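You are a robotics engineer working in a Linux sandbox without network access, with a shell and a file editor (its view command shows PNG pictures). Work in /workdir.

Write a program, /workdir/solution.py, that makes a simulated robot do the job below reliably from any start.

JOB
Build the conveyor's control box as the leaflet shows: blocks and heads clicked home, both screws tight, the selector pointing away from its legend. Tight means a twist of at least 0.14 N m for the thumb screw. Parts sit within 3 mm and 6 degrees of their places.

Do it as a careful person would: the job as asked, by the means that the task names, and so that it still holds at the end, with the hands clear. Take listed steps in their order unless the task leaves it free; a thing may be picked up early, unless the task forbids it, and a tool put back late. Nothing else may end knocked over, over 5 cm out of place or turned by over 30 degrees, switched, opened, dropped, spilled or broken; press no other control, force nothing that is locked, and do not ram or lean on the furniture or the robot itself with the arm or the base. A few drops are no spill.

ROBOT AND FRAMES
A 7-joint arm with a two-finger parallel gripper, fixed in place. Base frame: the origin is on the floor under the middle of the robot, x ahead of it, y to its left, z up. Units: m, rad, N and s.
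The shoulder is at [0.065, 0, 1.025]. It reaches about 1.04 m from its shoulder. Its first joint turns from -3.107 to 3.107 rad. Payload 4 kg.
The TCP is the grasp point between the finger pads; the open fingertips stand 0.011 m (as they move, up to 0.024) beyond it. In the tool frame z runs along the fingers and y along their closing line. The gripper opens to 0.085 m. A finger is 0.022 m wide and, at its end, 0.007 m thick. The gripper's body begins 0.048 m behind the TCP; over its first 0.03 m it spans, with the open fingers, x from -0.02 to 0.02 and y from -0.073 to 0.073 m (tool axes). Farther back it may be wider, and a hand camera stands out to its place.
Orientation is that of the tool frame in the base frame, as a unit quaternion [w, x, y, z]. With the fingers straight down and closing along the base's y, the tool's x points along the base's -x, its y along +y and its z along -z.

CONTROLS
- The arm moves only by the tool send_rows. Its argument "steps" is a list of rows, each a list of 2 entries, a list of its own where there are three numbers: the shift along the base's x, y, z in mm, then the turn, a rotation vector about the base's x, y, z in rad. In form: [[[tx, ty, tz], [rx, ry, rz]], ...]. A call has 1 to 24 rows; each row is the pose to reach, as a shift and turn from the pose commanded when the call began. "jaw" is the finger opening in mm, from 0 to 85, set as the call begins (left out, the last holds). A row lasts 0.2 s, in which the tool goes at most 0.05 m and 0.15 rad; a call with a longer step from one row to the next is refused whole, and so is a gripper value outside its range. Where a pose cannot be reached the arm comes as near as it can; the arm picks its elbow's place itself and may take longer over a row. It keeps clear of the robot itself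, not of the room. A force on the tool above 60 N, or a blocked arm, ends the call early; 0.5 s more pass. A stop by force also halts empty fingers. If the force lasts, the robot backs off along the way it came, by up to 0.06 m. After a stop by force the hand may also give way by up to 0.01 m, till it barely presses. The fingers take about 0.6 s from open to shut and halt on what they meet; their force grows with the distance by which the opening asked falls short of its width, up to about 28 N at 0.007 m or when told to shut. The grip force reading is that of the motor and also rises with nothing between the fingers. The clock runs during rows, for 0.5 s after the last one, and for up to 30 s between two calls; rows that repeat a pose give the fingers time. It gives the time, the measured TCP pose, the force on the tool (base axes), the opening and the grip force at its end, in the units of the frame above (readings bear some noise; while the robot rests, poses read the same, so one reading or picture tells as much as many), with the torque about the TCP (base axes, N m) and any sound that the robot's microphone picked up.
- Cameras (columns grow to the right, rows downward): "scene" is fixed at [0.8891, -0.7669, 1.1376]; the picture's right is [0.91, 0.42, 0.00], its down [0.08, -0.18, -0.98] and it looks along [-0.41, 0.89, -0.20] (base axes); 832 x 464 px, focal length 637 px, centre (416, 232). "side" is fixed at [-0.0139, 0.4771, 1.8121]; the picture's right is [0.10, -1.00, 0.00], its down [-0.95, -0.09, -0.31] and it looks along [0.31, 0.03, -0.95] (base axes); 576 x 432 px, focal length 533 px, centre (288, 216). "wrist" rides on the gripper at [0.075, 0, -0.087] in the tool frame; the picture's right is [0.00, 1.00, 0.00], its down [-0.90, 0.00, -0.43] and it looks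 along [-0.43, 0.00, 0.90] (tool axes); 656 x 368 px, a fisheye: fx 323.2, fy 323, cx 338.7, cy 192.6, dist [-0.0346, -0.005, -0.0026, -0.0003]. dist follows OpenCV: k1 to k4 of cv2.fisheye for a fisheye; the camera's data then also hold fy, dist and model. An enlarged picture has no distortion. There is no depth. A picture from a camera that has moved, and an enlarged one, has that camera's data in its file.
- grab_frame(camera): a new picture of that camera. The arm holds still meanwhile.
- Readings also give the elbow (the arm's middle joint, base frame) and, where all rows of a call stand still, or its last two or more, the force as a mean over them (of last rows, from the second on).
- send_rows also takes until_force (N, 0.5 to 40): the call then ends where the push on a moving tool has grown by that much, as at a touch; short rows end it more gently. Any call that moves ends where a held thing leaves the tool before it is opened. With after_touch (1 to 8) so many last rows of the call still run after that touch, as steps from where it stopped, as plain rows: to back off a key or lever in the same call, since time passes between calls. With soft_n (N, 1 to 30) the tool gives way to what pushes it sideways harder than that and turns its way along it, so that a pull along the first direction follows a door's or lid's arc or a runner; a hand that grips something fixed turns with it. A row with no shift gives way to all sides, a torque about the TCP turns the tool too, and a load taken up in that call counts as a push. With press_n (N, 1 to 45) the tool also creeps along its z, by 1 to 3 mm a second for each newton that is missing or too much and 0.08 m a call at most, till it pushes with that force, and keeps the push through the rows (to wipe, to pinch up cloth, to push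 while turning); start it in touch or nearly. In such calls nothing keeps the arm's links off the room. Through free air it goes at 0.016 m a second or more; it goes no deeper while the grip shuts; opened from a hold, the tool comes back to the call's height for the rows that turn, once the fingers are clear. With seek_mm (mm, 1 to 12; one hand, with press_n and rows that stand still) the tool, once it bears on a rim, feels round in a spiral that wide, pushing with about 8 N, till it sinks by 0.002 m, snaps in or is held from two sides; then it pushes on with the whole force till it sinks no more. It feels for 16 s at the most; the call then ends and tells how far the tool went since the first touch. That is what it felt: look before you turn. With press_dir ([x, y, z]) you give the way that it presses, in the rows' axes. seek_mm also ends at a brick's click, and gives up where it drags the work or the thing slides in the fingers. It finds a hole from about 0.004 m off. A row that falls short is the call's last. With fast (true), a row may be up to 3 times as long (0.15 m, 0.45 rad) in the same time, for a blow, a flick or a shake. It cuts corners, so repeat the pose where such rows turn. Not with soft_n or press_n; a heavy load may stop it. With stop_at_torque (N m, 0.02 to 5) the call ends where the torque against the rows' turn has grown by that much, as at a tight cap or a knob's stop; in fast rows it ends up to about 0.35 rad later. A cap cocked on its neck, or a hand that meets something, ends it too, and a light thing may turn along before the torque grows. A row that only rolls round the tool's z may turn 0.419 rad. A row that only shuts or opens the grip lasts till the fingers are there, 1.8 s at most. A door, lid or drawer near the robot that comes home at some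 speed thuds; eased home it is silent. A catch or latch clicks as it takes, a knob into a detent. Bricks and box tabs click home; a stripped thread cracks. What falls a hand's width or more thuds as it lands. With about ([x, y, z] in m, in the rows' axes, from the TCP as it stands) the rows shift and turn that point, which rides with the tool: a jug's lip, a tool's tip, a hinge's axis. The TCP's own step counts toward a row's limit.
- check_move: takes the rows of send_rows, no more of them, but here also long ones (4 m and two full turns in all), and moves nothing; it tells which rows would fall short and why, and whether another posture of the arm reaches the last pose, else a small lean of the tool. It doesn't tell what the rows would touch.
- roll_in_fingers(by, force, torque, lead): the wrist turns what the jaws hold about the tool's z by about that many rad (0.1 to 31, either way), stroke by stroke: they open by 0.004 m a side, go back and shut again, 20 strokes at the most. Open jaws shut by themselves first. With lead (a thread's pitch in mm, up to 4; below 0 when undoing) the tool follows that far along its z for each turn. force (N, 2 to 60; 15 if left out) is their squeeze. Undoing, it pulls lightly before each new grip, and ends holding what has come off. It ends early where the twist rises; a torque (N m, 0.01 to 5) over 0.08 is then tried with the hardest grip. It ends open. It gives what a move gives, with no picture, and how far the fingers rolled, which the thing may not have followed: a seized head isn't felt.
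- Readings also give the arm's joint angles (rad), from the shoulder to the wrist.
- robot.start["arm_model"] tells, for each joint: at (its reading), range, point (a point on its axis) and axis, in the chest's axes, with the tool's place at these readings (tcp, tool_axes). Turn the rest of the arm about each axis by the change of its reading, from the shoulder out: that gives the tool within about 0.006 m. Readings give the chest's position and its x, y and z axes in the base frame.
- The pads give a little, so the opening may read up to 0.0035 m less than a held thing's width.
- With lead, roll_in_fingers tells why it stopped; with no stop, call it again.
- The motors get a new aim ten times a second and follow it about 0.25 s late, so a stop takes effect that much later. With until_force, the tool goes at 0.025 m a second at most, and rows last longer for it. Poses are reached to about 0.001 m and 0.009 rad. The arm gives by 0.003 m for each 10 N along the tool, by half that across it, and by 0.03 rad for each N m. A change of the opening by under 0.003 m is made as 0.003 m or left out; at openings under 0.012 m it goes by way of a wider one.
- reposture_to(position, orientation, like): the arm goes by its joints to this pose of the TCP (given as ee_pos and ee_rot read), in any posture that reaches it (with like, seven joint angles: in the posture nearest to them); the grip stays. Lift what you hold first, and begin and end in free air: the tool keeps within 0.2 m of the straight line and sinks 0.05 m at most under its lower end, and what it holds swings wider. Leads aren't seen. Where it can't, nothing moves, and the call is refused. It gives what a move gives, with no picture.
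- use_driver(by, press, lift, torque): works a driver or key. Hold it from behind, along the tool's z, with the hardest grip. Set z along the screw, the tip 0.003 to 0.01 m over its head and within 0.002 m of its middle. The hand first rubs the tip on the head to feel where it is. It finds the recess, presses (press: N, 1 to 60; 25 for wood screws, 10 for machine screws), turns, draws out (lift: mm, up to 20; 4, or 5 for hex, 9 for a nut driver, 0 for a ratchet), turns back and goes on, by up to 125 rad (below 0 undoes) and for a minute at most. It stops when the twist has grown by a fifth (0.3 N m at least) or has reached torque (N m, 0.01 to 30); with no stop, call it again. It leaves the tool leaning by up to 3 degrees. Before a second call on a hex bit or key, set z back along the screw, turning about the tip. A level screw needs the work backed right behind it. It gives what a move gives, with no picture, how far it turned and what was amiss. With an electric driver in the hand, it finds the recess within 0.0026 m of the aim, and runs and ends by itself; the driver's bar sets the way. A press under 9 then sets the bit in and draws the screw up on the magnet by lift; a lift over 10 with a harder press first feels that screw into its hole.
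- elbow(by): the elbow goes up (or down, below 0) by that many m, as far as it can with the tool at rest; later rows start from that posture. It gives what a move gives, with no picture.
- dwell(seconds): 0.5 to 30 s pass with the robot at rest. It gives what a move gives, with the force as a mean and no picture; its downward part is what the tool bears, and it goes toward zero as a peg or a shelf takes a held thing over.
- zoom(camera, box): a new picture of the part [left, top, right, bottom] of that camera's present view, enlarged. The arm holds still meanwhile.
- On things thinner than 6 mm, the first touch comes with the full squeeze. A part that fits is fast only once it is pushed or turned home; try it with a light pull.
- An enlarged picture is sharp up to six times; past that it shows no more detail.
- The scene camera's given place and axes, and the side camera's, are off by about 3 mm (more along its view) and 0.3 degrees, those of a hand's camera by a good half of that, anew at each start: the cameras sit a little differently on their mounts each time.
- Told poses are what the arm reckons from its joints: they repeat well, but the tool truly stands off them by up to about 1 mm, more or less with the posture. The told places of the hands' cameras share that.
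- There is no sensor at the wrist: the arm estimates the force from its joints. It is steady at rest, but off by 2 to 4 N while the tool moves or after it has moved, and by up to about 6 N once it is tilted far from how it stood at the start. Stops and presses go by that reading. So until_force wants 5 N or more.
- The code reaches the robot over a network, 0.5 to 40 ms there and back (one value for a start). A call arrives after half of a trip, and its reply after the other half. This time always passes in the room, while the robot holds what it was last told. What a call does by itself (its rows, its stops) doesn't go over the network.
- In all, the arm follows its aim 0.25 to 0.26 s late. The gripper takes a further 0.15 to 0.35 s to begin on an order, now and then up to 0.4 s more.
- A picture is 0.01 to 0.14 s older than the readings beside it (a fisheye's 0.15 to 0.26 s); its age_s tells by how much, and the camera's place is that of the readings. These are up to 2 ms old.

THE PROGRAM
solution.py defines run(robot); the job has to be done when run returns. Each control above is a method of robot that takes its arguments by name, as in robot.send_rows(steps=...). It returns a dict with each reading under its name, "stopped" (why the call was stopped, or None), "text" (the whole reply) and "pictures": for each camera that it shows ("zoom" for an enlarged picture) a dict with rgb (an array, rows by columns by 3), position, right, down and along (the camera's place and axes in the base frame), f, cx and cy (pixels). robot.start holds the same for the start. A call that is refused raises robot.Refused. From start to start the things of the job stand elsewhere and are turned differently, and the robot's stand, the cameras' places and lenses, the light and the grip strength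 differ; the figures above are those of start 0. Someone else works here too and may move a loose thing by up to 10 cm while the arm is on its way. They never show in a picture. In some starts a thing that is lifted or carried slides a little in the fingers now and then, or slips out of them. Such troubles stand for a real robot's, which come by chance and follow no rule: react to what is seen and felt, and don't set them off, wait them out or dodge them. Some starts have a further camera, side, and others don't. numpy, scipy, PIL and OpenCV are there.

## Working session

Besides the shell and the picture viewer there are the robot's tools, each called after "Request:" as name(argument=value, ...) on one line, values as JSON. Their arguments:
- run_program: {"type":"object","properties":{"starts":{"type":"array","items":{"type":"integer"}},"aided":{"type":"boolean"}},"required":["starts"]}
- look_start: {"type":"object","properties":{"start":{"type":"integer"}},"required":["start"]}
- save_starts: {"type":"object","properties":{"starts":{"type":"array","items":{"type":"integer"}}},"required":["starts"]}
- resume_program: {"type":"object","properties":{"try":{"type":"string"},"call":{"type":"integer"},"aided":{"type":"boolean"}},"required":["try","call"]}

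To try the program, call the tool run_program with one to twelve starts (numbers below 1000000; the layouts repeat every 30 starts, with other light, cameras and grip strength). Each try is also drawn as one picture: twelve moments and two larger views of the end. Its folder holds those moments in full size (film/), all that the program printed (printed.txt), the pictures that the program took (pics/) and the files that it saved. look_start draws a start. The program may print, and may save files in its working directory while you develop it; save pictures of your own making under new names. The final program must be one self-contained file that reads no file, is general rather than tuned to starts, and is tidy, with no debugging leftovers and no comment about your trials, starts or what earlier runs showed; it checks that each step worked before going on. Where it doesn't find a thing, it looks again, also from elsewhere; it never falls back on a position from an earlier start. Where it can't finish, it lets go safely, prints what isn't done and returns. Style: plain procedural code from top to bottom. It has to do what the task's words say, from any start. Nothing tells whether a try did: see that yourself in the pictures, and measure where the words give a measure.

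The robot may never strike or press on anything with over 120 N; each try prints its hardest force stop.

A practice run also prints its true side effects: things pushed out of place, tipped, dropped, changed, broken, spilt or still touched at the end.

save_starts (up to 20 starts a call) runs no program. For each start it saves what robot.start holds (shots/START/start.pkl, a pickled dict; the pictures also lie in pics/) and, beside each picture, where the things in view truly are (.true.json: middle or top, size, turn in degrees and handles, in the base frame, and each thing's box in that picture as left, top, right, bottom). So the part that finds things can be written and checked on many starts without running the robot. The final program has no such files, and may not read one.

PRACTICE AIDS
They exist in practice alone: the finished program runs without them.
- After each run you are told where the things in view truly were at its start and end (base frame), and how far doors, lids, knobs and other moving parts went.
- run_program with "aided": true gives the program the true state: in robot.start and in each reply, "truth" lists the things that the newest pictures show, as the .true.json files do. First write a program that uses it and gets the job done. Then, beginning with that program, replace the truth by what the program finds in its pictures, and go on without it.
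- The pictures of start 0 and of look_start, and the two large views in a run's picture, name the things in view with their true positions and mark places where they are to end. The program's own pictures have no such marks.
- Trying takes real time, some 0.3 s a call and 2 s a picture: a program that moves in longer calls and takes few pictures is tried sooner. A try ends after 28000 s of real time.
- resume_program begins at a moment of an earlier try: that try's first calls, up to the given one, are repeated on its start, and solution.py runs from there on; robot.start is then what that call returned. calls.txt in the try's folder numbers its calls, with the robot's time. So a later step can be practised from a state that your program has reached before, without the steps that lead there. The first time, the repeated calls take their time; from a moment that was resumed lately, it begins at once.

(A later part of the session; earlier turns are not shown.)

```bash
cd /workdir; cat src/00_head* src/10_models* src/20_camera* src/30_fit*
```

```text
"""Builds the conveyor's control box: blocks, cover, thumb screws, legend plates, heads.

The hand camera finds every thing by fitting a small solid model to its pictures. Each part is
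picked, measured in the fingers, set on its place under force control and looked at again.
A pose is a 4 x 4 matrix in the base frame; units are m, rad and N, shapes are given in mm.
"""
from functools import lru_cache
from itertools import combinations, islice, product

import cv2
import numpy as np
from scipy.optimize import least_squares
from scipy.spatial import cKDTree
from scipy.spatial.transform import Rotation

MM = 0.001
X, Y, Z = np.eye(3)
DOWN = np.diag([-1.0, 1.0, -1.0])
SHOULDER = np.array([0.06, 0.0, 1.025])
UPPER_ARM, FOREARM, HAND_LENGTH = 0.4208, 0.3143, 0.3095

# What the program knows: the robot, its last reading, the table, the things seen, what is held.
state = {}


# ---------------------------------------------------------------- poses

def pose(R=np.eye(3), p=(0, 0, 0)):
    T = np.eye(4)
    T[:3, :3], T[:3, 3] = R, p
    return T


def turn(vector):
    return cv2.Rodrigues(np.asarray(vector, float))[0]


def turn_of(R):
    return Rotation.from_matrix(R).as_rotvec()


def inverse(T):
    return pose(T[:3, :3].T, -T[:3, :3].T @ T[:3, 3])


def carry(T, points):
    return np.asarray(points, float) @ T[:3, :3].T + T[:3, 3]


def shifted(T, shift):
    return pose(T[:3, :3], T[:3, 3] + shift)


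def turned_about(T, R, point):
    return pose(R @ T[:3, :3], R @ (T[:3, 3] - point) + point)


def length(v):
    return np.linalg.norm(v, axis=-1)


def unit(v):
    return v / np.maximum(length(v), 1e-12)[..., None]


def wrap(angle):
    return (angle + np.pi) % (2 * np.pi) - np.pi


def angle_between(a, b):
    return np.arctan2(length(np.cross(a, b)), a @ b)


def swing(a, b):
    """The rotation vector of the shortest turn from direction a to direction b."""
    axis = np.cross(a, b)
    return (unit(axis) if length(axis) > 1e-9 else X) * angle_between(a, b)


def bearing(point):
    return np.arctan2(point[1] - SHOULDER[1], point[0] - SHOULDER[0])


def span_of(point):
    return length((point - SHOULDER)[..., :2])


def outward(point):
    return unit((point - SHOULDER) * (1, 1, 0))


# ---------------------------------------------------------------- shapes

# Colours of pixels and solids. KNOWN pixels belong to a thing found before, BLIND ones tell
# nothing; a METAL solid mirrors what is around it.
GREY, DARK, GREEN, RED, BLUE, YELLOW, WOOD, METAL, MAT, KNOWN, BLIND = range(11)
ARC = np.linspace(0, 2 * np.pi, 33)
CUBE = np.array([(x, y, z) for x in (-1, 1) for y in (-1, 1) for z in (-1, 1)], float)


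def frame(x, y, z):
    """A level rectangle as a closed line."""
    return np.array([(x[i], y[j], z) for i, j in ((0, 0), (1, 0), (1, 1), (0, 1), (0, 0))]) * MM


def ring(radius, z, x=0.0, y=0.0):
    return np.stack([x + radius * np.cos(ARC), y + radius * np.sin(ARC), z + 0 * ARC], 1) * MM


def box(colour, x, y, z, sharp=True):
    """A solid box; the edges of a sharp one can be fitted to a picture."""
    low, high = np.array([x, y, z], float).T * MM
    middle, half = (low + high) / 2, (high - low) / 2
    lines = [frame(x, y, z[0]), frame(x, y, z[1])]
    lines += [np.array([(a, b, z[0]), (a, b, z[1])]) * MM for a in x for b in y]
    return dict(colour=colour, middle=middle, half=half, round=False, sharp=sharp,
                corners=middle + CUBE * half, lines=lines if sharp else [])


def rod(colour, radius, z, x=0.0, y=0.0, sharp=True):
    """A solid upright cylinder."""
    lines = [ring(radius, z[0], x, y), ring(radius, z[1], x, y)]
    return dict(colour=colour, middle=np.array([x, y, (z[0] + z[1]) / 2]) * MM, round=True,
                half=np.array([radius, radius, (z[1] - z[0]) / 2]) * MM, sharp=sharp,
                corners=np.vstack([line[:-1:2] for line in lines]), lines=lines if sharp else [])


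def around(half, middle=0.0):
    return middle - half, middle + half


def along_line(line, spacing):
    """Evenly spaced points of a line, and its direction at each."""
    steps = np.diff(line, axis=0)
    run = np.r_[0, np.cumsum(length(steps))]
    count = max(1, round(run[-1] / spacing))
    at = (np.arange(count) + 0.5) / count * run[-1]
    index = np.searchsorted(run, at) - 1
    direction = unit(steps)[index]
    return line[index] + direction * (at - run[index])[:, None], direction


def ticks(half, step):
    count = max(1, round(2 * half / step))
    return ((np.arange(count) + 0.5) / count * 2 - 1) * half


def faces(solid, step):
    """Points spread over a solid's surface, and at each the normal times the area it stands for."""
    half, points, areas = solid['half'], [], []
    for axis in (2,) if solid['round'] else (0, 1, 2):
        for side in (-1, 1):
            grid = [[side * half[i]] if i == axis else ticks(half[i], step) for i in range(3)]
            face = np.stack(np.meshgrid(*grid), -1).reshape(-1, 3)
            area = 4 * half.prod() / half[axis]
            if solid['round']:
                face, area = face[length(face[:, :2]) < half[0]], area * np.pi / 4
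            points.append(face)
            areas.append(np.tile(side * np.eye(3)[axis] * area / len(face), (len(face), 1)))
    if solid['round']:
        angle, z = (a.ravel() for a in np.meshgrid(ticks(np.pi, min(step / half[0], 0.8)),
                                                   ticks(half[2], step)))
        normal = np.stack([np.cos(angle), np.sin(angle), 0 * z], 1)
        points.append(normal * half[0] + np.outer(z, Z))
        areas.append(normal * 4 * np.pi * half[0] * half[2] / len(z))
    return np.vstack(points) + solid['middle'], np.vstack(areas)


def distance(solids, points):
    """How far each point lies outside the solids (below zero: inside)."""
    result = np.full(len(points), np.inf)
    for solid in solids:
        local = points - solid['middle']
        beyond = np.abs(local) - solid['half']
        if solid['round']:
            beyond = np.stack([length(local[:, :2]) - solid['half'][0], beyond[:, 2]], 1)
        result = np.minimum(result, length(np.maximum(beyond, 0)) + np.minimum(beyond.max(1), 0))
    return result


def skin(solids, step):
    """The outer surface of some solids: points, their areas as normals, their colours."""
    parts = [faces(solid, step) for solid in solids]
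    colours = np.concatenate([[s['colour']] * len(part[0]) for s, part in zip(solids, parts)])
    points, areas = (np.vstack(part) for part in zip(*parts))
    outer = distance(solids, points + unit(areas) * 0.5 * MM) > 0
    return points[outer], areas[outer], np.uint8(colours[outer])


def shape(colours, solids, marks=(), rests=(), turns=1, spacing=1.0, count=1, grips=()):
    """A thing's model: the colours it is found by, its solids, painted marks, the ways it lies
    other than upright (rotation vectors in degrees), how often it repeats in a turn about its z
    (0: it is round), the spacing of its edge points, how many of it there are, and its grips
    (the point between the fingertips, the closing line and the width)."""
    lines = [line for solid in solids for line in solid['lines']] + list(marks)
    samples = [along_line(line, spacing * MM) for line in lines]
    corners = np.vstack([solid['corners'] for solid in solids])
    middle = (corners.min(0) + corners.max(0)) / 2
    points = np.vstack([s[0] for s in samples])
    return dict(colours=colours, solids=solids, corners=corners, middle=middle, turns=turns,
                radius=length(corners - middle).max(), spacing=spacing * MM, count=count,
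                lines=lines, points=points, directions=np.vstack([s[1] for s in samples]),
                skin=skin(solids, 3 * spacing * MM),
                cloud=np.vstack([corners, points[::2], skin(solids, (2 * spacing + 1) * MM)[0]]),
                rests=[turn(np.radians(rest)) for rest in [(0, 0, 0)] + list(rests)],
                grips=[(np.array(at) * MM, line, width * MM) for at, line, width in grips])


def round_grips(z, width):
    return [((0, 0, z), turn(Z * angle) @ X, width) for angle in np.arange(12) * np.pi / 12]


def block_shape(colour, plunger, count):
    solids = [box(colour, around(5.85), around(17.8), (0, 27.9))]
    solids += [rod(METAL, 3, (27.9, 28.5), y=y) for y in ((-12, 0, 12), (-12, 12))[plunger]]
    if plunger:
        solids.append(rod(GREY if colour == GREY else DARK, 3, (27.9, 32.7)))
    rests = [(0, 90, 0), (90, 0, 0)] + [(180, 0, 0)] * (not plunger)
    return shape([colour], solids, rests=rests, turns=2, count=count,
                 grips=[((0, 0, 17), Y, 35.8), ((0, 0, 17), X, 11.8)])


def plate_shape(colour):
    bars = [((-20, 20), (-29, -14.4)), ((-20, 20), (14.4, 18)),
            ((-20, -14.4), around(14.4)), ((14.4, 20), around(14.4))]
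    marks = box(colour, around(19.9), (-28.9, 17.9), (0, 3.8))['lines']
    marks += [frame(around(14.4), around(14.4), z) for z in (0, 2.7)]
    return shape([colour], [box(colour, x, y, (0, 3.8), sharp=False) for x, y in bars], marks,
                 spacing=0.9, grips=[((0, -5.5, 5.5), Y, 47), ((0, -5.5, 5.5), X, 40)])


def head_shape(colours, top, marks, rests, turns=0, grip=(19.5, 32.9)):
    solids = [rod(DARK, 10.5, (0, 13)), rod(METAL, 16.4, (13, 22.4))] + top
    return shape(colours, solids, marks, rests, turns, spacing=1.1, grips=round_grips(*grip))


POCKETS = [(-59, 'green block'), (-37, 'lamp block'), (-11, 'green block'), (11, 'green block'),
           (37, 'red block'), (59, 'red block'), (80, 'terminal block')]
POSTS = (-97, 97)
BOSSES = [(-48, 'green plate', 'button head'), (0, 'white plate', 'selector head'),
          (48, 'yellow plate', 'mushroom head')]
BLOCK_COLOURS = {'green block': GREEN, 'lamp block': GREY, 'red block': RED,
                 'terminal block': BLUE}

SHAPES = {
    'leaflet': shape([GREY], [box(GREY, around(210), (0, 300), (-4, 0))], spacing=6),
    'leaflet foot': shape([], [box(GREY, around(215), (0, 210), (0, 30))], spacing=6),
    'base': shape(
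        [GREY],
        [box(GREY, around(140), around(42), (0, 7.8), sharp=False),
         box(GREY, around(110.2), around(30.2), (8, 10.8))]
        + [box(BLOCK_COLOURS[kind], around(5, x), around(16), (11, 12.4), sharp=False)
           for x, kind in POCKETS]
        + [box(GREY, around(104), y, (11, 20), sharp=False) for y in ((-26, -24), (24, 26))]
        + [box(GREY, around(5.9, x), around(5.9), (11, 62)) for x in POSTS],
        [frame(around(139), around(41.1), 8)]
        + [frame(around(5, x), around(16), 12.4) for x, _ in POCKETS], spacing=2,
        grips=[((x, 0, 48), line, 11.8) for x in POSTS for line in (X, Y)]),
    'cover': shape(
        [GREY],
        [box(DARK, (110, 132), around(9), (16, 34), sharp=False),
         box(GREY, around(109.9), around(29.8), (0, 53.9))]
        + [box(GREY, around(14, x), around(14), (54, 58.2)) for x, _, _ in BOSSES]
        + [rod(METAL, 11, (58.2, 58.3), x, sharp=False) for x, _, _ in BOSSES],
        [ring(10.9, 58.3, x) for x, _, _ in BOSSES] + [ring(2.8, 53.9, x) for x in POSTS],
        spacing=2.5, grips=[((0, 0, 34), Y, 59.8)]),
    'green block': block_shape(GREEN, True, 3),
    'red block': block_shape(RED, True, 2),
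    'lamp block': block_shape(GREY, True, 1),
    'terminal block': block_shape(BLUE, False, 1),
    'screw': shape([GREY], [rod(METAL, 2.47, (0, 12)), rod(METAL, 6, (12, 16)),
                            rod(METAL, 9.1, (16, 27.9))],
                   rests=[(0, 90, 0), (0, 180, 0)], turns=0, spacing=0.7, count=2,
                   grips=round_grips(22, 18.2)),
    'green plate': plate_shape(GREEN),
    'white plate': plate_shape(GREY),
    'yellow plate': plate_shape(YELLOW),
    'button head': head_shape([GREEN, GREY], [rod(GREEN, 12.5, (22.4, 27))], [ring(15, 24)],
                              [(0, 80, 0), (0, 180, 0)]),
    'selector head': head_shape([GREY], [rod(DARK, 13.5, (22.4, 27.5)),
                                         box(DARK, around(4.4), around(15.7), (28, 41.4)),
                                         box(GREY, around(1.3), (2, 15.2), (41.9, 42))],
                                [ring(15, 24)], [(0, 115, 0), (0, -115, 0), (90, 0, 0), (-90, 0, 0)],
                                turns=1),
    'mushroom head': head_shape([RED], [rod(RED, 9, (22.4, 32), sharp=False),
                                        rod(RED, 19.05, (32, 39.7)),
                                        rod(RED, 13, (39.7, 45), sharp=False)], [],
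                                [(0, 82, 0), (0, 180, 0)], grip=(35.5, 38.1)),
    'drilled rack': shape([WOOD], [box(WOOD, around(122), around(28), (0, 20))], turns=2, spacing=3),
    'slotted rack': shape(
        [WOOD], [box(WOOD, around(100), around(34), (0, 5))]
        + [box(WOOD, around(2, x), around(23), (5, 15)) for x in np.linspace(-82.5, 82.5, 6)],
        turns=2, spacing=3),
}
SHAPES['leaflet']['rests'] = [turn(X * np.pi / 3)]


def add_to_base(kind, shift):
    """Makes a mounted part one with the base. The edges to fit are those of the base and its
    blocks at first, and the cover's once that is on."""
    base, part = SHAPES['base'], SHAPES[kind]
    solids = base['solids'] + [dict(s, middle=s['middle'] + shift, corners=s['corners'] + shift)
                               for s in part['solids']]
    lines, grips = base['lines'], base['grips']
    if kind.endswith('block'):
        lines = lines + [line + shift for line in part['lines']]
    if kind == 'cover':
        lines = [line + shift for line in part['lines']]
        grips = [(shift + at + X * x, line, width)
                 for at, line, width in part['grips'] for x in (-0.07, 0, 0.07)]
    whole = shape([GREY], [dict(s, lines=[], sharp=False) for s in solids], lines, spacing=2)
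    SHAPES['base'] = dict(whole, grips=grips)


def tip_depth(opening):
    """How far the fingertips stand beyond the TCP at an opening."""
    return np.sqrt(0.05715 ** 2 - (opening / 2 - 0.0053) ** 2) - 0.0325


@lru_cache(64)
def hand_solids(opening):
    """The gripper at an opening, in the tool frame."""
    h, t = opening / 2 / MM, tip_depth(opening) / MM
    finger = [(around(11), (h, h + 7), (t - 37.5, t)),
              (around(7.5), (h + 7, h + 14), (t - 40, t - 6.5)),
              (around(19.5), (max(h - 4, 4), h + 16), (t - 56, t - 38)),
              (around(14), (h + 16, h + 32), (t - 60, t - 42)),
              (around(19.5), (8, 62 + h / 4), (-100, t - 56))]
    solids = [box(DARK, x, side, z, sharp=False)
              for x, y, z in finger for side in (y, (-y[1], -y[0]))]
    return solids + [box(DARK, around(20), around(38), (-100, -48), sharp=False)]


HAND_REST = [rod(DARK, 40, (-160, -95)), rod(DARK, 47, (-360, -160)),
             box(DARK, (-57, -35), around(16), (-122, -80)),
             box(DARK, (40, 100), around(15), (-125, -82)),
             box(DARK, (30, 78), around(46), (-168, -138))]
REST_CORNERS = np.vstack([solid['corners'] for solid in HAND_REST])
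HAND_CORNERS = np.vstack([solid['corners'] for solid in HAND_REST + hand_solids(0.06)])

# ---------------------------------------------------------------- pictures

def view_of(picture):
    """A picture with its camera's pose (x right, y down, z along) and lens."""
    axes = np.array([picture[name] for name in ('right', 'down', 'along')], float).T
    u, _, v = np.linalg.svd(axes)
    told = pose(u @ v, picture['position'])
    return dict(rgb=picture['rgb'], told=told, camera=told,
                focal=np.array([picture['f'], picture.get('fy', picture['f'])]),
                centre=np.array([picture['cx'], picture['cy']]) - 0.5,
                dist=picture['dist'] if picture.get('model') == 'fisheye' else None)


def bent(view, angle):
    return angle * (1 + sum(k * angle ** (2 * i + 2) for i, k in enumerate(view['dist'])))


def project(view, points):
    local = (points - view['camera'][:3, 3]) @ view['camera'][:3, :3]
    across, depth = local[..., :2], local[..., 2:]
    if view['dist'] is None:
        return across / np.maximum(depth, 1e-3) * view['focal'] + view['centre']
    angle = np.arctan2(length(across)[..., None], depth)
    return unit(across) * bent(view, np.minimum(angle, 1.6)) * view['focal'] + view['centre']


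def ray(view, pixel):
    across = (np.asarray(pixel, float) - view['centre']) / view['focal']
    if view['dist'] is None:
        return view['camera'][:3, :3] @ unit(np.r_[across, 1])
    angle = length(across)
    for _ in range(6):
        angle += length(across) - bent(view, angle)
    return view['camera'][:3, :3] @ np.r_[unit(across) * np.sin(angle), np.cos(angle)]


def at_height(view, pixel, z):
    eye, direction = view['camera'][:3, 3], ray(view, pixel)
    return eye + direction * (z - eye[2]) / min(direction[2], -0.05)


def in_picture(view, pixels, margin=0):
    size = np.array(view['rgb'].shape[1::-1])
    return ((pixels >= margin) & (pixels <= size - 1 - margin)).all(-1)


def sample(image, pixels, how=cv2.INTER_LINEAR, outside=0):
    maps = pixels.astype(np.float32)
    return cv2.remap(image, maps[..., 0], maps[..., 1], how, borderValue=outside)


def teal(rgb):
    """Where a picture shows the table's mat, under any colour cast."""
    hue, saturation, value = cv2.split(cv2.cvtColor(cv2.blur(rgb, (3, 3)), cv2.COLOR_RGB2HSV))
    return (hue > 73) & (hue < 100) & (saturation > 50) & (saturation < 150) & (value > 35)


def find_table(views):
    """The mat's rectangle: a pose with x away from the robot and y along it, and half its size."""
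    cell = 0.01
    ticks = np.arange(-1.5, 1.5, cell)
    grid = np.stack(np.meshgrid(ticks, ticks, [state['z']]), -1)[:, :, 0]
    mat = np.zeros(grid.shape[:2], np.uint8)
    for view in views:
        mat |= sample(teal(view['rgb']).astype(np.uint8), project(view, grid), cv2.INTER_NEAREST)
    mat = cv2.morphologyEx(mat, cv2.MORPH_OPEN, np.ones((3, 3), np.uint8))
    outlines = cv2.findContours(mat, cv2.RETR_EXTERNAL, cv2.CHAIN_APPROX_SIMPLE)[0]
    if not outlines:
        return None
    middle, size, degrees = cv2.minAreaRect(max(outlines, key=cv2.contourArea))
    middle = np.r_[np.array(middle) * cell + ticks[0], state['z']]
    R = turn(Z * np.radians(degrees + (90 if size[0] > size[1] else 0)))
    if R[:, 0] @ (middle - SHOULDER) < 0:
        R = turn(Z * np.pi) @ R
    return pose(R, middle), np.sort(size) * cell / 2


# ---------------------------------------------------------------- fitting a shape's edges

def hidden(solids, T, eye, points, swell):
    """Which points lie behind the solids (swollen by so much) as seen from the eye."""
    back = inverse(T)
    start = carry(back, points)
    way = carry(back, eye) - start
    way[np.abs(way) < 1e-9] = 1e-9
    result = np.zeros(len(points), bool)
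    for solid in solids:
        half, origin = solid['half'] + swell, start - solid['middle']
        if half.min() <= 0:
            continue
        one, two = (-half - origin) / way, (half - origin) / way
        enter, leave = np.minimum(one, two).max(1), np.maximum(one, two).min(1)
        if solid['round']:
            a, b = (way[:, :2] ** 2).sum(1), (way[:, :2] * origin[:, :2]).sum(1)
            root = b ** 2 - a * ((origin[:, :2] ** 2).sum(1) - half[0] ** 2)
            width = np.sqrt(np.maximum(root, 0))
            enter, leave = np.maximum(enter, (-b - width) / a), np.minimum(leave, (-b + width) / a)
        result |= (enter < leave) & (leave > 0) & (enter < 1)
    return result


def visible_edges(kind, T, view, others):
    """Points on the shape's edges and outlines that the view shows, with the edges' directions."""
    model, eye = SHAPES[kind], view['camera'][:3, 3]
    points, directions = [model['points']], [model['directions']]
    for solid in model['solids']:
        to_eye = (carry(inverse(T), eye) - solid['middle']) * (1, 1, 0)
        if solid['round'] and solid['sharp'] and length(to_eye) > 1.5 * solid['half'][0]:
            for side in (-1, 1):
                angle = side * np.arccos(solid['half'][0] / length(to_eye))
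                spot = solid['middle'] + turn(Z * angle) @ unit(to_eye) * solid['half'][0]
                line = along_line(spot + np.outer((-1, 1), Z) * solid['half'][2], model['spacing'])
                points.append(line[0])
                directions.append(line[1])
    points, directions = carry(T, np.vstack(points)), np.vstack(directions) @ T[:3, :3].T
    keep = in_picture(view, project(view, points), 4)
    keep &= length(np.cross(directions, unit(points - eye))) > 0.25
    points, directions = points[keep], directions[keep]
    keep = ~hidden(model['solids'], T, eye, points, -0.15 * MM)
    for solids, place in [(hand_solids(view['gap']), view['tool'])] + list(others):
        keep &= ~hidden(solids, place, eye, points, 0.1 * MM)
    return points[keep], directions[keep]


def edge_offsets(view, points, directions, reach):
    """For edge points: the way across the edge, how far that way the picture's edge lies, how
    strong it is (0 to 1) and the size of a pixel there."""
    if 'smooth' not in view:
        level = cv2.GaussianBlur(np.sqrt(view['rgb'] * np.float32(255)), (0, 0), 1.0)
        grey = level.mean(2, keepdims=True)
        view['smooth'] = grey + 2.5 * (level - grey)
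    across = unit(np.cross(directions, points - view['camera'][:3, 3]))
    pixels = project(view, points)
    step = project(view, points + across * MM) - pixels
    pixel = MM / length(step)
    slide = unit(project(view, points + directions * MM) - pixels)
    spread = np.maximum(reach / pixel, 1.2)[:, None]
    count = int(min(2.5 * spread.max(), 80)) + 2
    offsets = np.arange(-count, count + 1.0)
    line = pixels[:, None] + unit(step)[:, None] * offsets[:, None]
    profile = sum(sample(view['smooth'], line + k * slide[:, None]) for k in (-1.5, 0, 1.5)) / 3
    slope = length(profile[:, 2:] - profile[:, :-2]) / 2
    slope *= in_picture(view, line, 4)[:, 1:-1]
    before, here, after = slope[:, :-2], slope[:, 1:-1], slope[:, 2:]
    strength = here ** 2 / (here ** 2 + 3.5 ** 2) * (here >= before) * (here > after)
    liking = strength * here ** 0.5 * np.exp(-0.5 * (offsets[2:-2] / spread) ** 2)
    rows, best = np.arange(len(points)), liking.argmax(1)
    a, b, c = before[rows, best], here[rows, best], after[rows, best]
    found = offsets[2:-2][best] + np.clip(0.5 * (c - a) / np.maximum(2 * b - a - c, 1e-6), -1, 1)
    return across, found * pixel, strength[rows, best], pixel


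def edge_equations(kind, T, view, reach, others):
    """Edge points, their across directions, offsets and weights, and the share of each that fits."""
    points, directions = visible_edges(kind, T, view, others)
    if len(points) == 0:
        return points, points, np.zeros(0), np.zeros(0), np.zeros(0)
    across, offset, strength, pixel = edge_offsets(view, points, directions, reach)
    scale = np.maximum(reach, 1.2 * pixel)
    weight = strength / (1 + (offset / scale) ** 2) ** 2 / (scale + MM) ** 2
    fits = strength * np.exp(-0.5 * (offset / np.maximum(0.3 * MM, 0.8 * pixel)) ** 2)
    return points, across, offset, weight, fits


def nudged(T, twist, point):
    return shifted(turned_about(T, turn(twist[3:]), point), twist[:3])


FREE = np.array([0.03, 0.03, 0.03, 1, 1, 1])
LYING = np.array([0.03, 0.03, 0.0002, 0.002, 0.002, 1])


def fit(kind, T, views, give=FREE, reach=2 * MM, others=(), axes=np.eye(3)):
    """Moves a pose till the shape's edges lie on the pictures' edges. give is how far it may go
    along and about the axes. Returns the pose and the share of the edges that was found."""
    model, start = SHAPES[kind], T
    basis = np.kron(np.eye(2), axes)
    stiffness = basis @ np.diag(1 / give ** 2) @ basis.T
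    fits = np.zeros(0)
    for scale in np.r_[np.geomspace(reach, 0.3 * MM, 8), 0.3 * MM, 0.3 * MM]:
        middle = carry(T, model['middle'])
        gone = np.r_[middle - carry(start, model['middle']), turn_of(T[:3, :3] @ start[:3, :3].T)]
        parts = [edge_equations(kind, T, view, scale, others) for view in views]
        points, across, offset, weight, fits = (np.concatenate(part) for part in zip(*parts))
        if len(points) < 15:
            return start, 0.0
        rows = np.hstack([across, np.cross(points - middle, across)])
        normal = rows.T @ (rows * weight[:, None]) + stiffness
        twist = np.linalg.solve(normal, rows.T @ (weight * offset) - stiffness @ gone)
        if model['turns'] == 0:
            twist[3:] -= T[:3, 2] * (twist[3:] @ T[:3, 2])
        T = nudged(T, twist, middle)
    return T, float(fits.mean())


def best_fit(fits):
    return max(fits, key=lambda result: result[1])


def fit_mount(base, views, shifts, reach):
    """The base's pose and the camera's error on its mount, from views of it from several sides."""
    marks, sights = SHAPES['base']['points'][::25], []
    for view in views:
        fits = [fit('base', base @ pose(p=(x * MM, y * MM, 0)), [view],
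                    FREE * (1, 1, 0.1, 0.01, 0.01, 1), reach) for x, y in product(shifts, shifts)]
        points = carry(best_fit(fits)[0], marks)
        shown = in_picture(view, project(view, points))
        sights.append((view['told'], marks[shown], carry(inverse(view['camera']), points[shown])))

    def poses(x):
        return (nudged(base, np.r_[x[:3], 0, 0, x[3]], base[:3, 3]),
                pose(turn(np.r_[x[7:], 0]), x[4:7]))

    def misses(x):
        T, error = poses(x)
        rays = [np.cross(unit(seen), carry(inverse(told @ error) @ T, points)).ravel()
                for told, points, seen in sights]
        return np.concatenate(rays + [0.5 * x[4:7], 0.3 * x[7:]]) / MM
    base, error = poses(least_squares(misses, np.zeros(9), loss='soft_l1', f_scale=0.5).x)
    for view in views:
        view['camera'] = view['told'] @ error
    return base, error
```

```bash
cd /workdir; cat src/35_find* src/40_arm* src/45_move*
```

```text
# ---------------------------------------------------------------- finding things by their colours

# How much a pixel's label (column) speaks for a solid of some colour (row) in front of it.
EVIDENCE = np.array([
    # grey dark green  red  blue yellow wood metal  mat known blind
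    [1.0, 0.4, -0.3, -0.6, -0.4, -0.6, -0.3, 0, -0.8, -0.1, 0],
    [0.6, 1.2, -0.3, -0.6, -0.3, -0.6, -0.3, 0, -0.6, -0.1, 0],
    [0.1, 0.1, 1.3, -0.6, -0.6, -0.3, -0.6, 0, -1.0, -0.1, 0],
    [0.1, 0.1, -0.6, 1.3, -0.6, -0.6, 0.0, 0, -1.0, -0.1, 0],
    [0.1, 0.1, -0.6, -0.6, 1.3, -0.6, -0.6, 0, -1.0, -0.1, 0],
    [0.0, 0.0, 0.0, -0.6, -0.6, 1.3, 0.0, 0, -1.0, -0.1, 0],
    [-0.2, 0.3, -0.3, 0.0, -0.6, 0.2, 1.0, 0, -1.0, -0.1, 0],
    [0.3, 0.3, 0.0, 0.0, 0.0, 0.0, 0.0, 0, 0.0, -0.1, 0]], np.float32)
DICE = np.random.default_rng(0)


def colour_labels(rgb):
    """Each pixel's colour class, judged against the mat's colour so that the light cancels."""
    mat = teal(rgb)
    if mat.mean() > 0.1 or 'mat colour' not in state:
        state['mat colour'] = np.median(rgb[mat], 0)
    level = np.log((cv2.GaussianBlur(np.float32(rgb), (0, 0), 0.7) + 8) / (state['mat colour'] + 8))
    red, blue = level[..., 0] - level[..., 1], level[..., 2] - level[..., 1]
    hue = np.degrees(np.arctan2(blue, red - 0.33))
    vivid = np.hypot(red - 0.33, blue) > 0.17
    return np.select(
        [blue > 0.17, vivid & (np.abs(hue) < 17), vivid & (hue < 0) & (hue > -70),
         (blue < -0.2) & (hue > -105), (blue < -0.14) & (hue <= -105),
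         level.mean(2) < -1.0, red > 0.17],
        [BLUE, RED, WOOD, YELLOW, GREEN, DARK, GREY], MAT).astype(np.uint8)


def silhouette(chart, solids, T, swell):
    mask = np.zeros(chart['labels'].shape, np.uint8)
    for solid in solids:
        corners = solid['middle'] + (solid['corners'] - solid['middle']) * (1 + swell / solid['half'])
        pixels = np.clip(project(chart, carry(T, corners)), -9000, 9000)
        cv2.fillConvexPoly(mask, cv2.convexHull(np.int32(pixels * 4)), 1, shift=2)
    return mask > 0


def chart_of(view):
    """A view as colour labels on a plain pinhole picture, with the hand and the room blanked."""
    fisheye = view['dist'] is not None
    size, focal = ((800, 440), view['focal']) if fisheye else ((328, 328), view['focal'] / 2)
    chart = dict(camera=view['camera'], focal=focal, centre=np.array(size) / 2 - 0.5, dist=None)
    grid = np.stack(np.meshgrid(np.arange(size[0]), np.arange(size[1])), -1)
    local = np.dstack([(grid - chart['centre']) / focal, np.ones(size[::-1])])
    if fisheye:
        pixels = project(view, carry(view['camera'], local))
        labels = sample(colour_labels(view['rgb']), pixels, cv2.INTER_NEAREST, BLIND)
    else:
        chart['centre'] = (view['centre'] - 0.5) / 2
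        labels = colour_labels(cv2.resize(view['rgb'], size, interpolation=cv2.INTER_AREA))
    chart['labels'] = labels
    table, half = state['table']
    mat = box(MAT, around(half[0] / MM - 5), around(half[1] / MM - 5), (-1, 0))
    labels[~silhouette(chart, [mat], table, 0) & ~np.isin(labels, (GREEN, RED, YELLOW))] = BLIND
    labels[silhouette(chart, hand_solids(view['gap']), view['tool'], 2 * MM)] = BLIND
    labels[[0, -1]], labels[:, [0, -1]] = BLIND, BLIND
    return chart


def explain(charts, kind, T):
    """Marks the pixels that a thing accounts for as known."""
    solids = SHAPES[kind]['solids']
    if kind == 'leaflet':
        explain(charts, 'leaflet foot', T @ pose(SHAPES[kind]['rests'][0].T))
    for chart in charts:
        labels = chart['labels']
        for colour in {solid['colour'] for solid in solids}:
            own = [colour, DARK] + ([] if colour == WOOD else [GREY])
            mask = silhouette(chart, [s for s in solids if s['colour'] == colour], T,
                              2 * MM + 0.025 * SHAPES[kind]['radius'])
            labels[mask & (np.isin(labels, own) | ('leaflet' in kind) & (labels < MAT))] = KNOWN


def scores(kind, turns, places, charts):
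    """For many poses of a shape, the area in the charts that speaks for each, in square mm."""
    points, areas, colours = SHAPES[kind]['skin']
    middles = places + turns @ SHAPES[kind]['middle']
    normals = np.float32(unit(areas).T)
    upward, total = np.float32(turns[:, 2]) @ normals, 0
    for chart in charts:
        eye, axes, labels = chart['camera'][:3, 3], chart['camera'][:3, :3], chart['labels']
        sight = np.float32(unit(eye - middles))
        facing_eye = np.maximum(np.einsum('nij,ni->nj', np.float32(turns), sight) @ normals, 0)
        mirrors_room = (colours == METAL) & (2 * facing_eye * upward > sight[:, 2:])
        local = np.float32(axes.T @ turns) @ np.float32(points.T)
        local += np.float32((places - eye) @ axes)[..., None]
        depth = np.maximum(local[:, 2], np.float32(0.01))
        u, v = (np.int32(np.clip(local[:, i] / depth * np.float32(chart['focal'][i])
                                 + np.float32(chart['centre'][i] + 0.5), 0, labels.shape[1 - i] - 1))
                for i in (0, 1))
        evidence = EVIDENCE.take(np.where(mirrors_room, np.uint8(GREY), colours) * (BLIND + 1)
                                 + labels.take(v * labels.shape[1] + u))
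        nearness = (eye[2] - state['z']) / (eye[2] - middles[:, 2])
        total = total + (facing_eye * evidence) @ np.float32(length(areas)) * (nearness / MM) ** 2
    return total / len(charts)


def lowered(kind, turns, middles, lifts):
    """Origins of a shape at these turns, over these places, with its lowest point at these heights."""
    model = SHAPES[kind]
    places = middles - turns @ model['middle']
    places[:, 2] = state['z'] + lifts - (turns[:, 2] @ model['corners'].T).min(1)
    return places


def evolve(kind, turns, middles, lifts, charts, loose):
    """Breeds the best pose from first guesses; only loose ones may tilt and leave the table."""
    radius = SHAPES[kind]['radius']
    for scale in np.r_[np.geomspace(1, 0.07, 14 if loose else 8), 0]:
        places = lowered(kind, turns, middles, lifts)
        values = scores(kind, turns, places, charts) * (1 - lifts / 1.5)
        best = np.argsort(-values)[:20]
        if scale == 0:
            return pose(turns[best[0]], places[best[0]]), values[best[0]]
        pick = np.tile(best, 12 if loose else 6)
        noise = DICE.normal(size=(len(pick), 6)) * scale * DICE.uniform(0.3, 1, (len(pick), 1))
        noise[:20] = 0
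        spin = noise[:, 3:] * (0.35 * loose, 0.35 * loose, 0.35)
        spin[-20:, 2] += DICE.integers(1, 4, 20) * np.pi / 2
        turns = Rotation.from_rotvec(spin).as_matrix() @ turns[pick]
        middles = middles[pick] + noise[:, :3] * 0.2 * radius
        lifts = np.maximum(lifts[pick] + noise[:, 2] * 0.2 * radius * loose, 0)


def search(kind, chart, pixel, charts, loose):
    """Poses that explain the blob at a pixel as a thing of this kind, each with its score: one
    for each way it can rest on the table and, if loose, as many that lean or lie on something."""
    model, results, count = SHAPES[kind], [], 400
    eye, sight = chart['camera'][:3, 3], ray(chart, pixel)
    for free in (False, True)[:1 + loose]:
        for rest in model['rests']:
            tilts = DICE.normal(size=(count, 3)) * (0.25 * free, 0.25 * free, 0)
            spins = np.outer(DICE.uniform(0, 2 * np.pi, count), Z)
            turns = (Rotation.from_rotvec(tilts) * Rotation.from_rotvec(spins)).as_matrix() @ rest
            lifts = DICE.uniform(size=count) ** 3 * 0.08 * free
            heights = lowered(kind, turns, np.zeros((count, 3)), lifts) + turns @ model['middle']
            middles = eye + np.outer((heights[:, 2] - eye[2]) / sight[2], sight)
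            middles += DICE.normal(size=(count, 3)) * 0.3 * model['radius']
            T, value = evolve(kind, turns, middles, lifts, charts, free)
            value *= (0.92 if free else 1) * (1 if T[2, 2] > 0.7 else 0.88)
            results.append(dict(kind=kind, T=T, score=value))
    return results


def blobs(chart):
    """The unexplained patches of a chart: area in square mm, colour, middle pixel and mask."""
    labels = np.where(chart['labels'] == DARK, GREY, chart['labels'])
    for colour in (GREY, GREEN, RED, BLUE, YELLOW, WOOD):
        mask = cv2.morphologyEx(np.uint8(labels == colour), cv2.MORPH_OPEN, np.ones((3, 3), np.uint8))
        _, index, boxes, middles = cv2.connectedComponentsWithStats(mask)
        for i in np.flatnonzero(boxes[1:, 4] > 20) + 1:
            spot, eye = at_height(chart, middles[i], state['z']), chart['camera'][:3, 3]
            slant = ray(chart, middles[i]) @ chart['camera'][:3, 2]
            area = boxes[i, 4] * (length(spot - eye) / chart['focal'][0] / MM) ** 2 * slant ** 3
            if area > 70:
                yield area, colour, middles[i], (index, i)


def charts_showing(charts, point, most):
    def worth(chart):
        u, v = np.int32(np.clip(project(chart, point + CUBE * 0.012), 0,
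                                np.array(chart['labels'].shape[::-1]) - 1)).T
        return (chart['labels'][v, u] != BLIND).mean() / length(chart['camera'][:3, 3] - point)
    return sorted((chart for chart in charts if worth(chart) > 0), key=worth)[::-1][:most]


def is_large(kind):
    return SHAPES[kind]['radius'] > 0.06


def middle_of(thing):
    return carry(thing['T'], SHAPES[thing['kind']]['middle'])


def recognise(views, known, kinds):
    """Finds things of the given kinds among what the known things leave unexplained."""
    charts, found, rivals = [chart_of(view) for view in views], [], []
    for thing in known:
        explain(charts, thing['kind'], thing['T'])
    for _ in range(80):
        patches = [(blob, chart) for chart in charts for blob in blobs(chart)]
        if not patches:
            break
        (area, colour, pixel, (index, i)), chart = max(patches, key=lambda patch: patch[0][0])
        spot, large = at_height(chart, pixel, state['z'] + 0.015), area > 3500
        taken = {thing['kind']: thing['T'] for thing in known + found if is_large(thing['kind'])}
        loose = not large and any(distance(SHAPES[kind]['solids'], carry(inverse(T), [spot])) < 0.04
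                                  for kind, T in taken.items())
        near = charts_showing(charts, spot, 6 if large else 4) or [chart]
        results = [result for kind in kinds
                   if colour in SHAPES[kind]['colours'] and is_large(kind) == large
                   for result in search(kind, chart, pixel, near, loose)]
        results.sort(key=lambda result: result['score'])
        best = [result for result in results if result['kind'] not in taken][-1:]
        if best and best[0]['score'] > max(120, 0.15 * area):
            found += best
            rivals.append({result['kind']: result for result in results})
            explain(charts, best[0]['kind'], best[0]['T'])
        if (chart['labels'][index == i] < MAT).mean() > 0.7:
            chart['labels'][index == i] = KNOWN
    state['charts'] = charts  #dev
    # There is one of each large thing: two of them change names if both together fit better so.
    for i, j in combinations([i for i, thing in enumerate(found) if is_large(thing['kind'])], 2):
        one, two = rivals[i].get(found[j]['kind']), rivals[j].get(found[i]['kind'])
        if one and two and one['score'] + two['score'] > found[i]['score'] + found[j]['score']:
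            found[i], found[j] = one, two
    return found

# ---------------------------------------------------------------- the arm

STILL = [[0, 0, 0], [0, 0, 0]]


class Mishap(Exception):
    """A step went otherwise than planned and has to be begun again."""


def call(control, **arguments):
    """Uses one of the robot's controls and keeps its readings."""
    try:
        reply = getattr(state['robot'], control)(**arguments)
    except state['robot'].Refused as refusal:
        raise Mishap(f'{control} was refused: {refusal}')
    trace(control, arguments, reply)  #dev
    if 'ee_pos' in reply:
        state.update(reading=reply, aim=None)
    state['snaps'] += any(line.startswith('heard') and 'snap' in line
                          for line in reply['text'].splitlines())
    return reply


def tool():
    w, x, y, z = state['reading']['ee_rot']
    return pose(Rotation.from_quat([x, y, z, w]).as_matrix(), state['reading']['ee_pos'])


def gap():
    return state['reading']['finger_gap']


def joints():
    return state['reading']['joint angles']


def wrist_of(T):
    return T[:3, 3] - HAND_LENGTH * T[:3, 2]


def lean_of(T):
    return swing(-Z, T[:3, 2])


def roll_of(T):
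    """The last joint's angle, roughly; it is zero with the camera facing away from the robot."""
    level = turn(-lean_of(T)) @ T[:3, 0]
    return wrap(np.arctan2(level[1], level[0]) - bearing(wrist_of(T)))


def tool_pose(position, lean, roll):
    wrist = position + HAND_LENGTH * turn(lean) @ Z
    return pose(turn(lean) @ turn(Z * (bearing(wrist) + roll + np.pi)) @ DOWN, position)


def posture(T):
    """Joint angles for a tool pose with the elbow above the line from shoulder to wrist."""
    arm, heading = wrist_of(T) - SHOULDER, bearing(wrist_of(T))
    span = np.clip(length(arm), 0.2, UPPER_ARM + FOREARM - 1e-4)
    bend = np.arccos((span ** 2 - UPPER_ARM ** 2 - FOREARM ** 2) / (2 * UPPER_ARM * FOREARM))
    lift = angle_between(Z, arm) - np.arcsin(FOREARM * np.sin(bend) / span)
    local = (turn(Z * heading) @ turn(Y * (lift + bend))).T @ T[:3, :3]
    spin, nod = np.arctan2(local[1, 2], local[0, 2]), angle_between(Z, local[:, 2])
    last = (turn(Z * spin) @ turn(Y * nod)).T @ local[:, 0]
    return np.array([heading, lift, 0, bend, -spin, nod, np.arctan2(last[1], -last[0])])


def overhang(T):
    """How far the hand stands out over the table's far edge and left end, where the walls are."""
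    table, half = state['table']
    beyond = carry(inverse(table) @ T, HAND_CORNERS)[:, :2].max(0) - half - 0.005
    return table[:3, :2] @ np.maximum(beyond, 0)


def reachable(T, span=0.722):
    """Whether the arm reaches a pose with the elbow up, the wrist bent down, no joint at an end
    and the hand off the walls."""
    if not 0.27 < length(wrist_of(T) - SHOULDER) < span or span_of(wrist_of(T)) < 0.14:
        return False
    roll, (spin, nod, last) = roll_of(T), posture(T)[4:]
    return (nod < 1.97 and np.sin(nod) * np.cos(spin) > 0.15
            and max(abs(roll), abs(roll + wrap(last - roll))) < 2.95 and not overhang(T).any())


def drawn_in(T, span=0.722):
    """The pose moved level as far as it takes to come within reach and off the walls."""
    wrist = wrist_of(T)
    most = np.sqrt(max(span ** 2 - (wrist[2] - SHOULDER[2]) ** 2, 0.01))
    T = shifted(T, -outward(wrist) * max(0, span_of(wrist) - most))
    return shifted(T, -overhang(T))


def follow(path, rest=0, **options):
    """Sends poses as rows, with some rows at rest at the end; returns the last reply. The rows
    count from between the last aim and the measured pose, which takes out half of its error."""
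    path = list(path) + [path[-1]] * rest
    origin = tool() if state['aim'] is None else straight(state['aim'], tool())(0.5)
    for first in range(0, len(path), 24):
        rows = [[((T[:3, 3] - origin[:3, 3]) / MM).tolist(),
                 turn_of(T[:3, :3] @ origin[:3, :3].T).tolist()] for T in path[first:first + 24]]
        reply = call('send_rows', steps=rows, **options)
        if reply['stopped']:
            return reply
        origin = path[first:first + 24][-1]
    if (apart(origin, tool()) < (2 * MM, 0.02)).all():
        state['aim'] = origin
    return reply


def paced(curve, step=0.04, angle=0.13):
    """Poses along curve(0..1), one for each row, with a gentle start and end."""
    fine = np.linspace(0, 1, 25)
    poses = [curve(s) for s in fine]
    cost = [max(length(b[:3, 3] - a[:3, 3]) / step,
                length(turn_of(b[:3, :3] @ a[:3, :3].T)) / angle, 1e-6)
            for a, b in zip(poses, poses[1:])]
    run = np.r_[0, np.cumsum(cost)]
    rows = np.ones(int(np.ceil(run[-1] + (run[-1] > 0.5))))
    rows[[0, -1]] = 0.5
    return [curve(s) for s in np.interp(np.cumsum(rows) / rows.sum() * run[-1], run, fine)]


def straight(a, b):
    rotation = turn_of(b[:3, :3] @ a[:3, :3].T)
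    return lambda s: pose(turn(rotation * s) @ a[:3, :3], a[:3, 3] + s * (b[:3, 3] - a[:3, 3]))


def sweep(a, b):
    """A line between two poses that skirts the robot and keeps the last joint inside its range."""
    rolls = np.array([roll_of(a), roll_of(b)])
    if abs(rolls[0]) > 2.6 and rolls[0] * joints()[6] < 0:
        rolls[0] -= 2 * np.pi * np.sign(rolls[0])
    leans = [turn(-Z * bearing(T[:3, 3])) @ lean_of(T) for T in (a, b)]
    least = min(span_of(a[:3, 3]), span_of(b[:3, 3]), 0.4)

    def curve(s):
        point, lean, roll = (one + s * (two - one) for one, two in ((a[:3, 3], b[:3, 3]), leans, rolls))
        return tool_pose(point + outward(point) * max(0, least - span_of(point)),
                         turn(Z * bearing(point)) @ lean, roll)
    return curve


def apart(a, b):
    """The distance and the angle between two poses."""
    return np.array([length(a[:3, 3] - b[:3, 3]), length(turn_of(a[:3, :3] @ b[:3, :3].T))])


def move(path, rest=1, **options):
    """Follows poses through free air."""
    reply = follow(path, rest, **options)
    if reply['stopped']:
        raise Mishap(reply['stopped'])


def settle(T, tolerance=0.45 * MM):
    """Goes the short way to a pose, and again till the readings agree with it."""
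    for _ in range(4):
        if (apart(tool(), T) < (tolerance, 0.008)).all():
            break
        move(paced(straight(tool(), T), 0.02, 0.08))


def rise(height):
    """Goes straight up, as far as the arm reaches, till the TCP is that high over the table."""
    top = drawn_in(shifted(tool(), Z * max(0, state['z'] + height - tool()[2, 3])))
    follow(paced(straight(tool(), top), 0.025), 1)


def reposture(T):
    x, y, z, w = Rotation.from_matrix(T[:3, :3]).as_quat().tolist()
    call('reposture_to', position=T[:3, 3].tolist(), orientation=[w, x, y, z],
         like=posture(T).tolist())


def aimed(eye, target, side):
    """The tool pose that has the camera at eye, the target clear of the fingers and y near side."""
    sight = unit(target - eye)
    y = unit(side - (side @ sight) * sight)
    R = np.stack([np.cross(y, sight), y, sight], 1) @ turn(Y * 0.27)
    return pose(R, eye - R @ state['mount'][:3, 3])


def hand_view(picture):
    view = view_of(picture)
    view.update(camera=view['told'] @ state['mount_error'], tool=tool(), gap=gap())
    return view


def glance():
    return hand_view(call('grab_frame', camera='wrist')['pictures']['wrist'])


def close_up(points):
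    """An enlarged picture of the part of the hand camera's view that holds the points."""
    lens = dict(state['lens'], camera=tool() @ state['mount'] @ state['mount_error'])
    pixels, size = project(lens, points), np.array(lens['rgb'].shape[1::-1])
    half = np.clip(np.ptp(pixels, axis=0).max() / 2, 60, size.min() / 2 - 1)
    middle = np.clip((pixels.min(0) + pixels.max(0)) / 2, half, size - half)
    corners = np.r_[middle - half, middle + half].astype(int).tolist()
    return hand_view(call('zoom', camera='wrist', box=corners)['pictures']['zoom'])



# ---------------------------------------------------------------- moving among the things

SPARE = 8 * MM  # The hand's body and camera keep this much more distance than its fingers.


def things_but(*skip):
    return [thing for thing in state['things'] if not any(thing is other for other in skip)]


def cloud_of(things):
    """Points on the surfaces of some things, but for those that are likely mere reflections."""
    return np.vstack([np.zeros((0, 3))] + [carry(thing['T'], SHAPES[thing['kind']]['cloud'])
                                           for thing in things if not thing.get('doubtful')])


def screens_of(things, point):
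    """The solids and poses of the things that may stand in front of a point."""
    return [(SHAPES[thing['kind']]['solids'], thing['T']) for thing in things
            if length(middle_of(thing) - point) < SHAPES[thing['kind']]['radius'] + 0.14]


def bottom_of(kind, T):
    return carry(T, SHAPES[kind]['corners'])[:, 2].min()


def hand_bottom(T, opening):
    """The height of the hand's lowest point."""
    corners = np.vstack([solid['corners'] for solid in hand_solids(round(opening, 3))])
    return min(carry(T, corners)[:, 2].min(), carry(T, REST_CORNERS)[:, 2].min() - SPARE)


def hand_room(T, opening, cloud):
    """The distance from the hand to the nearest of some points, up to 0.03."""
    local = carry(inverse(T), cloud)
    local = local[(length(local[:, :2]) < 0.14) & (local[:, 2] < 0.055)]
    near = local[(np.abs(local[:, 0]) < 0.05) & (local[:, 2] > -0.13)]
    return min(distance(hand_solids(round(opening, 3)), near).min(initial=0.03),
               distance(HAND_REST, local[local[:, 2] < -0.04]).min(initial=1) - SPARE)


def thing_room(kind, T, cloud):
    """The distance from a thing to the nearest of some points, up to 0.03."""
    model, local = SHAPES[kind], carry(inverse(T), cloud)
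    near = local[length(local - model['middle']) < model['radius'] + 0.03]
    return distance(model['solids'], near).min(initial=0.03)


def passes(T, opening, cloud, floor):
    """Whether the hand, and what it holds, is well clear of the things and above a height."""
    held = state['held']
    if held and (bottom_of(held['kind'], T @ held['H']) < floor
                 or thing_room(held['kind'], T @ held['H'], cloud) < 0.01):
        return False
    return hand_bottom(T, opening) > floor and hand_room(T, opening, cloud) > 0.01


def go(legs, opening):
    """Follows curves at their paces, then brings the elbow back up if it has sagged."""
    path = [T for curve, step in legs for T in paced(curve, step) + [curve(1)]]
    move(path, 0, **({} if opening is None else {'jaw': opening / MM}))
    if abs(joints()[2]) > 0.6:
        note('elbow', np.array(joints()), state['reading']['elbow'])  #dev
        call('elbow', by=0.3)


def travel(goal, opening=None):
    """Goes up as far as the things on the way demand, across and down to a pose."""
    start, cloud, width = tool(), cloud_of(state['things']), max(gap(), opening or 0)
    curve, height = sweep(start, goal), state['z']
    floor = state['z'] + (0.07 if (apart(start, goal) > (0.03, 0.4)).any() else 0)

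    def lifted(s):
        T = curve(s)
        return drawn_in(shifted(T, Z * max(0, height - T[2, 3])), 0.726)

    def piece(first, last):
        return lambda s: lifted(first + s * (last - first))
    for s in np.linspace(0, 1, 2 * len(paced(curve)) + 1):
        while height < state['z'] + 0.4 and not passes(lifted(s), width, cloud, floor):
            height += 0.005
    cuts = np.linspace(0, 1, 2 + int(length(lean_of(goal) - lean_of(start)) / 0.65))
    stages = [[(piece(first, last), 0.04)] for first, last in zip(cuts, cuts[1:])]
    stages[0].insert(0, (straight(start, lifted(0)), 0.025))
    stages[-1].append((straight(lifted(1), goal), 0.025))
    for legs in stages:
        go(legs, opening)
    if (apart(tool(), goal) > (0.004, 0.04)).any() or joints()[5] < 0 or abs(joints()[4]) > 2:
        note('travel fell short', apart(tool(), goal), joints())  #dev
        rise(max(height - state['z'], 0.22))
        reposture(drawn_in(shifted(goal, Z * max(0, tool()[2, 3] - goal[2, 3]))))
        move(paced(straight(tool(), goal), 0.025))
    if (apart(tool(), goal) > (0.004, 0.04)).any():
        raise Mishap('the arm fell short of its goal')
```

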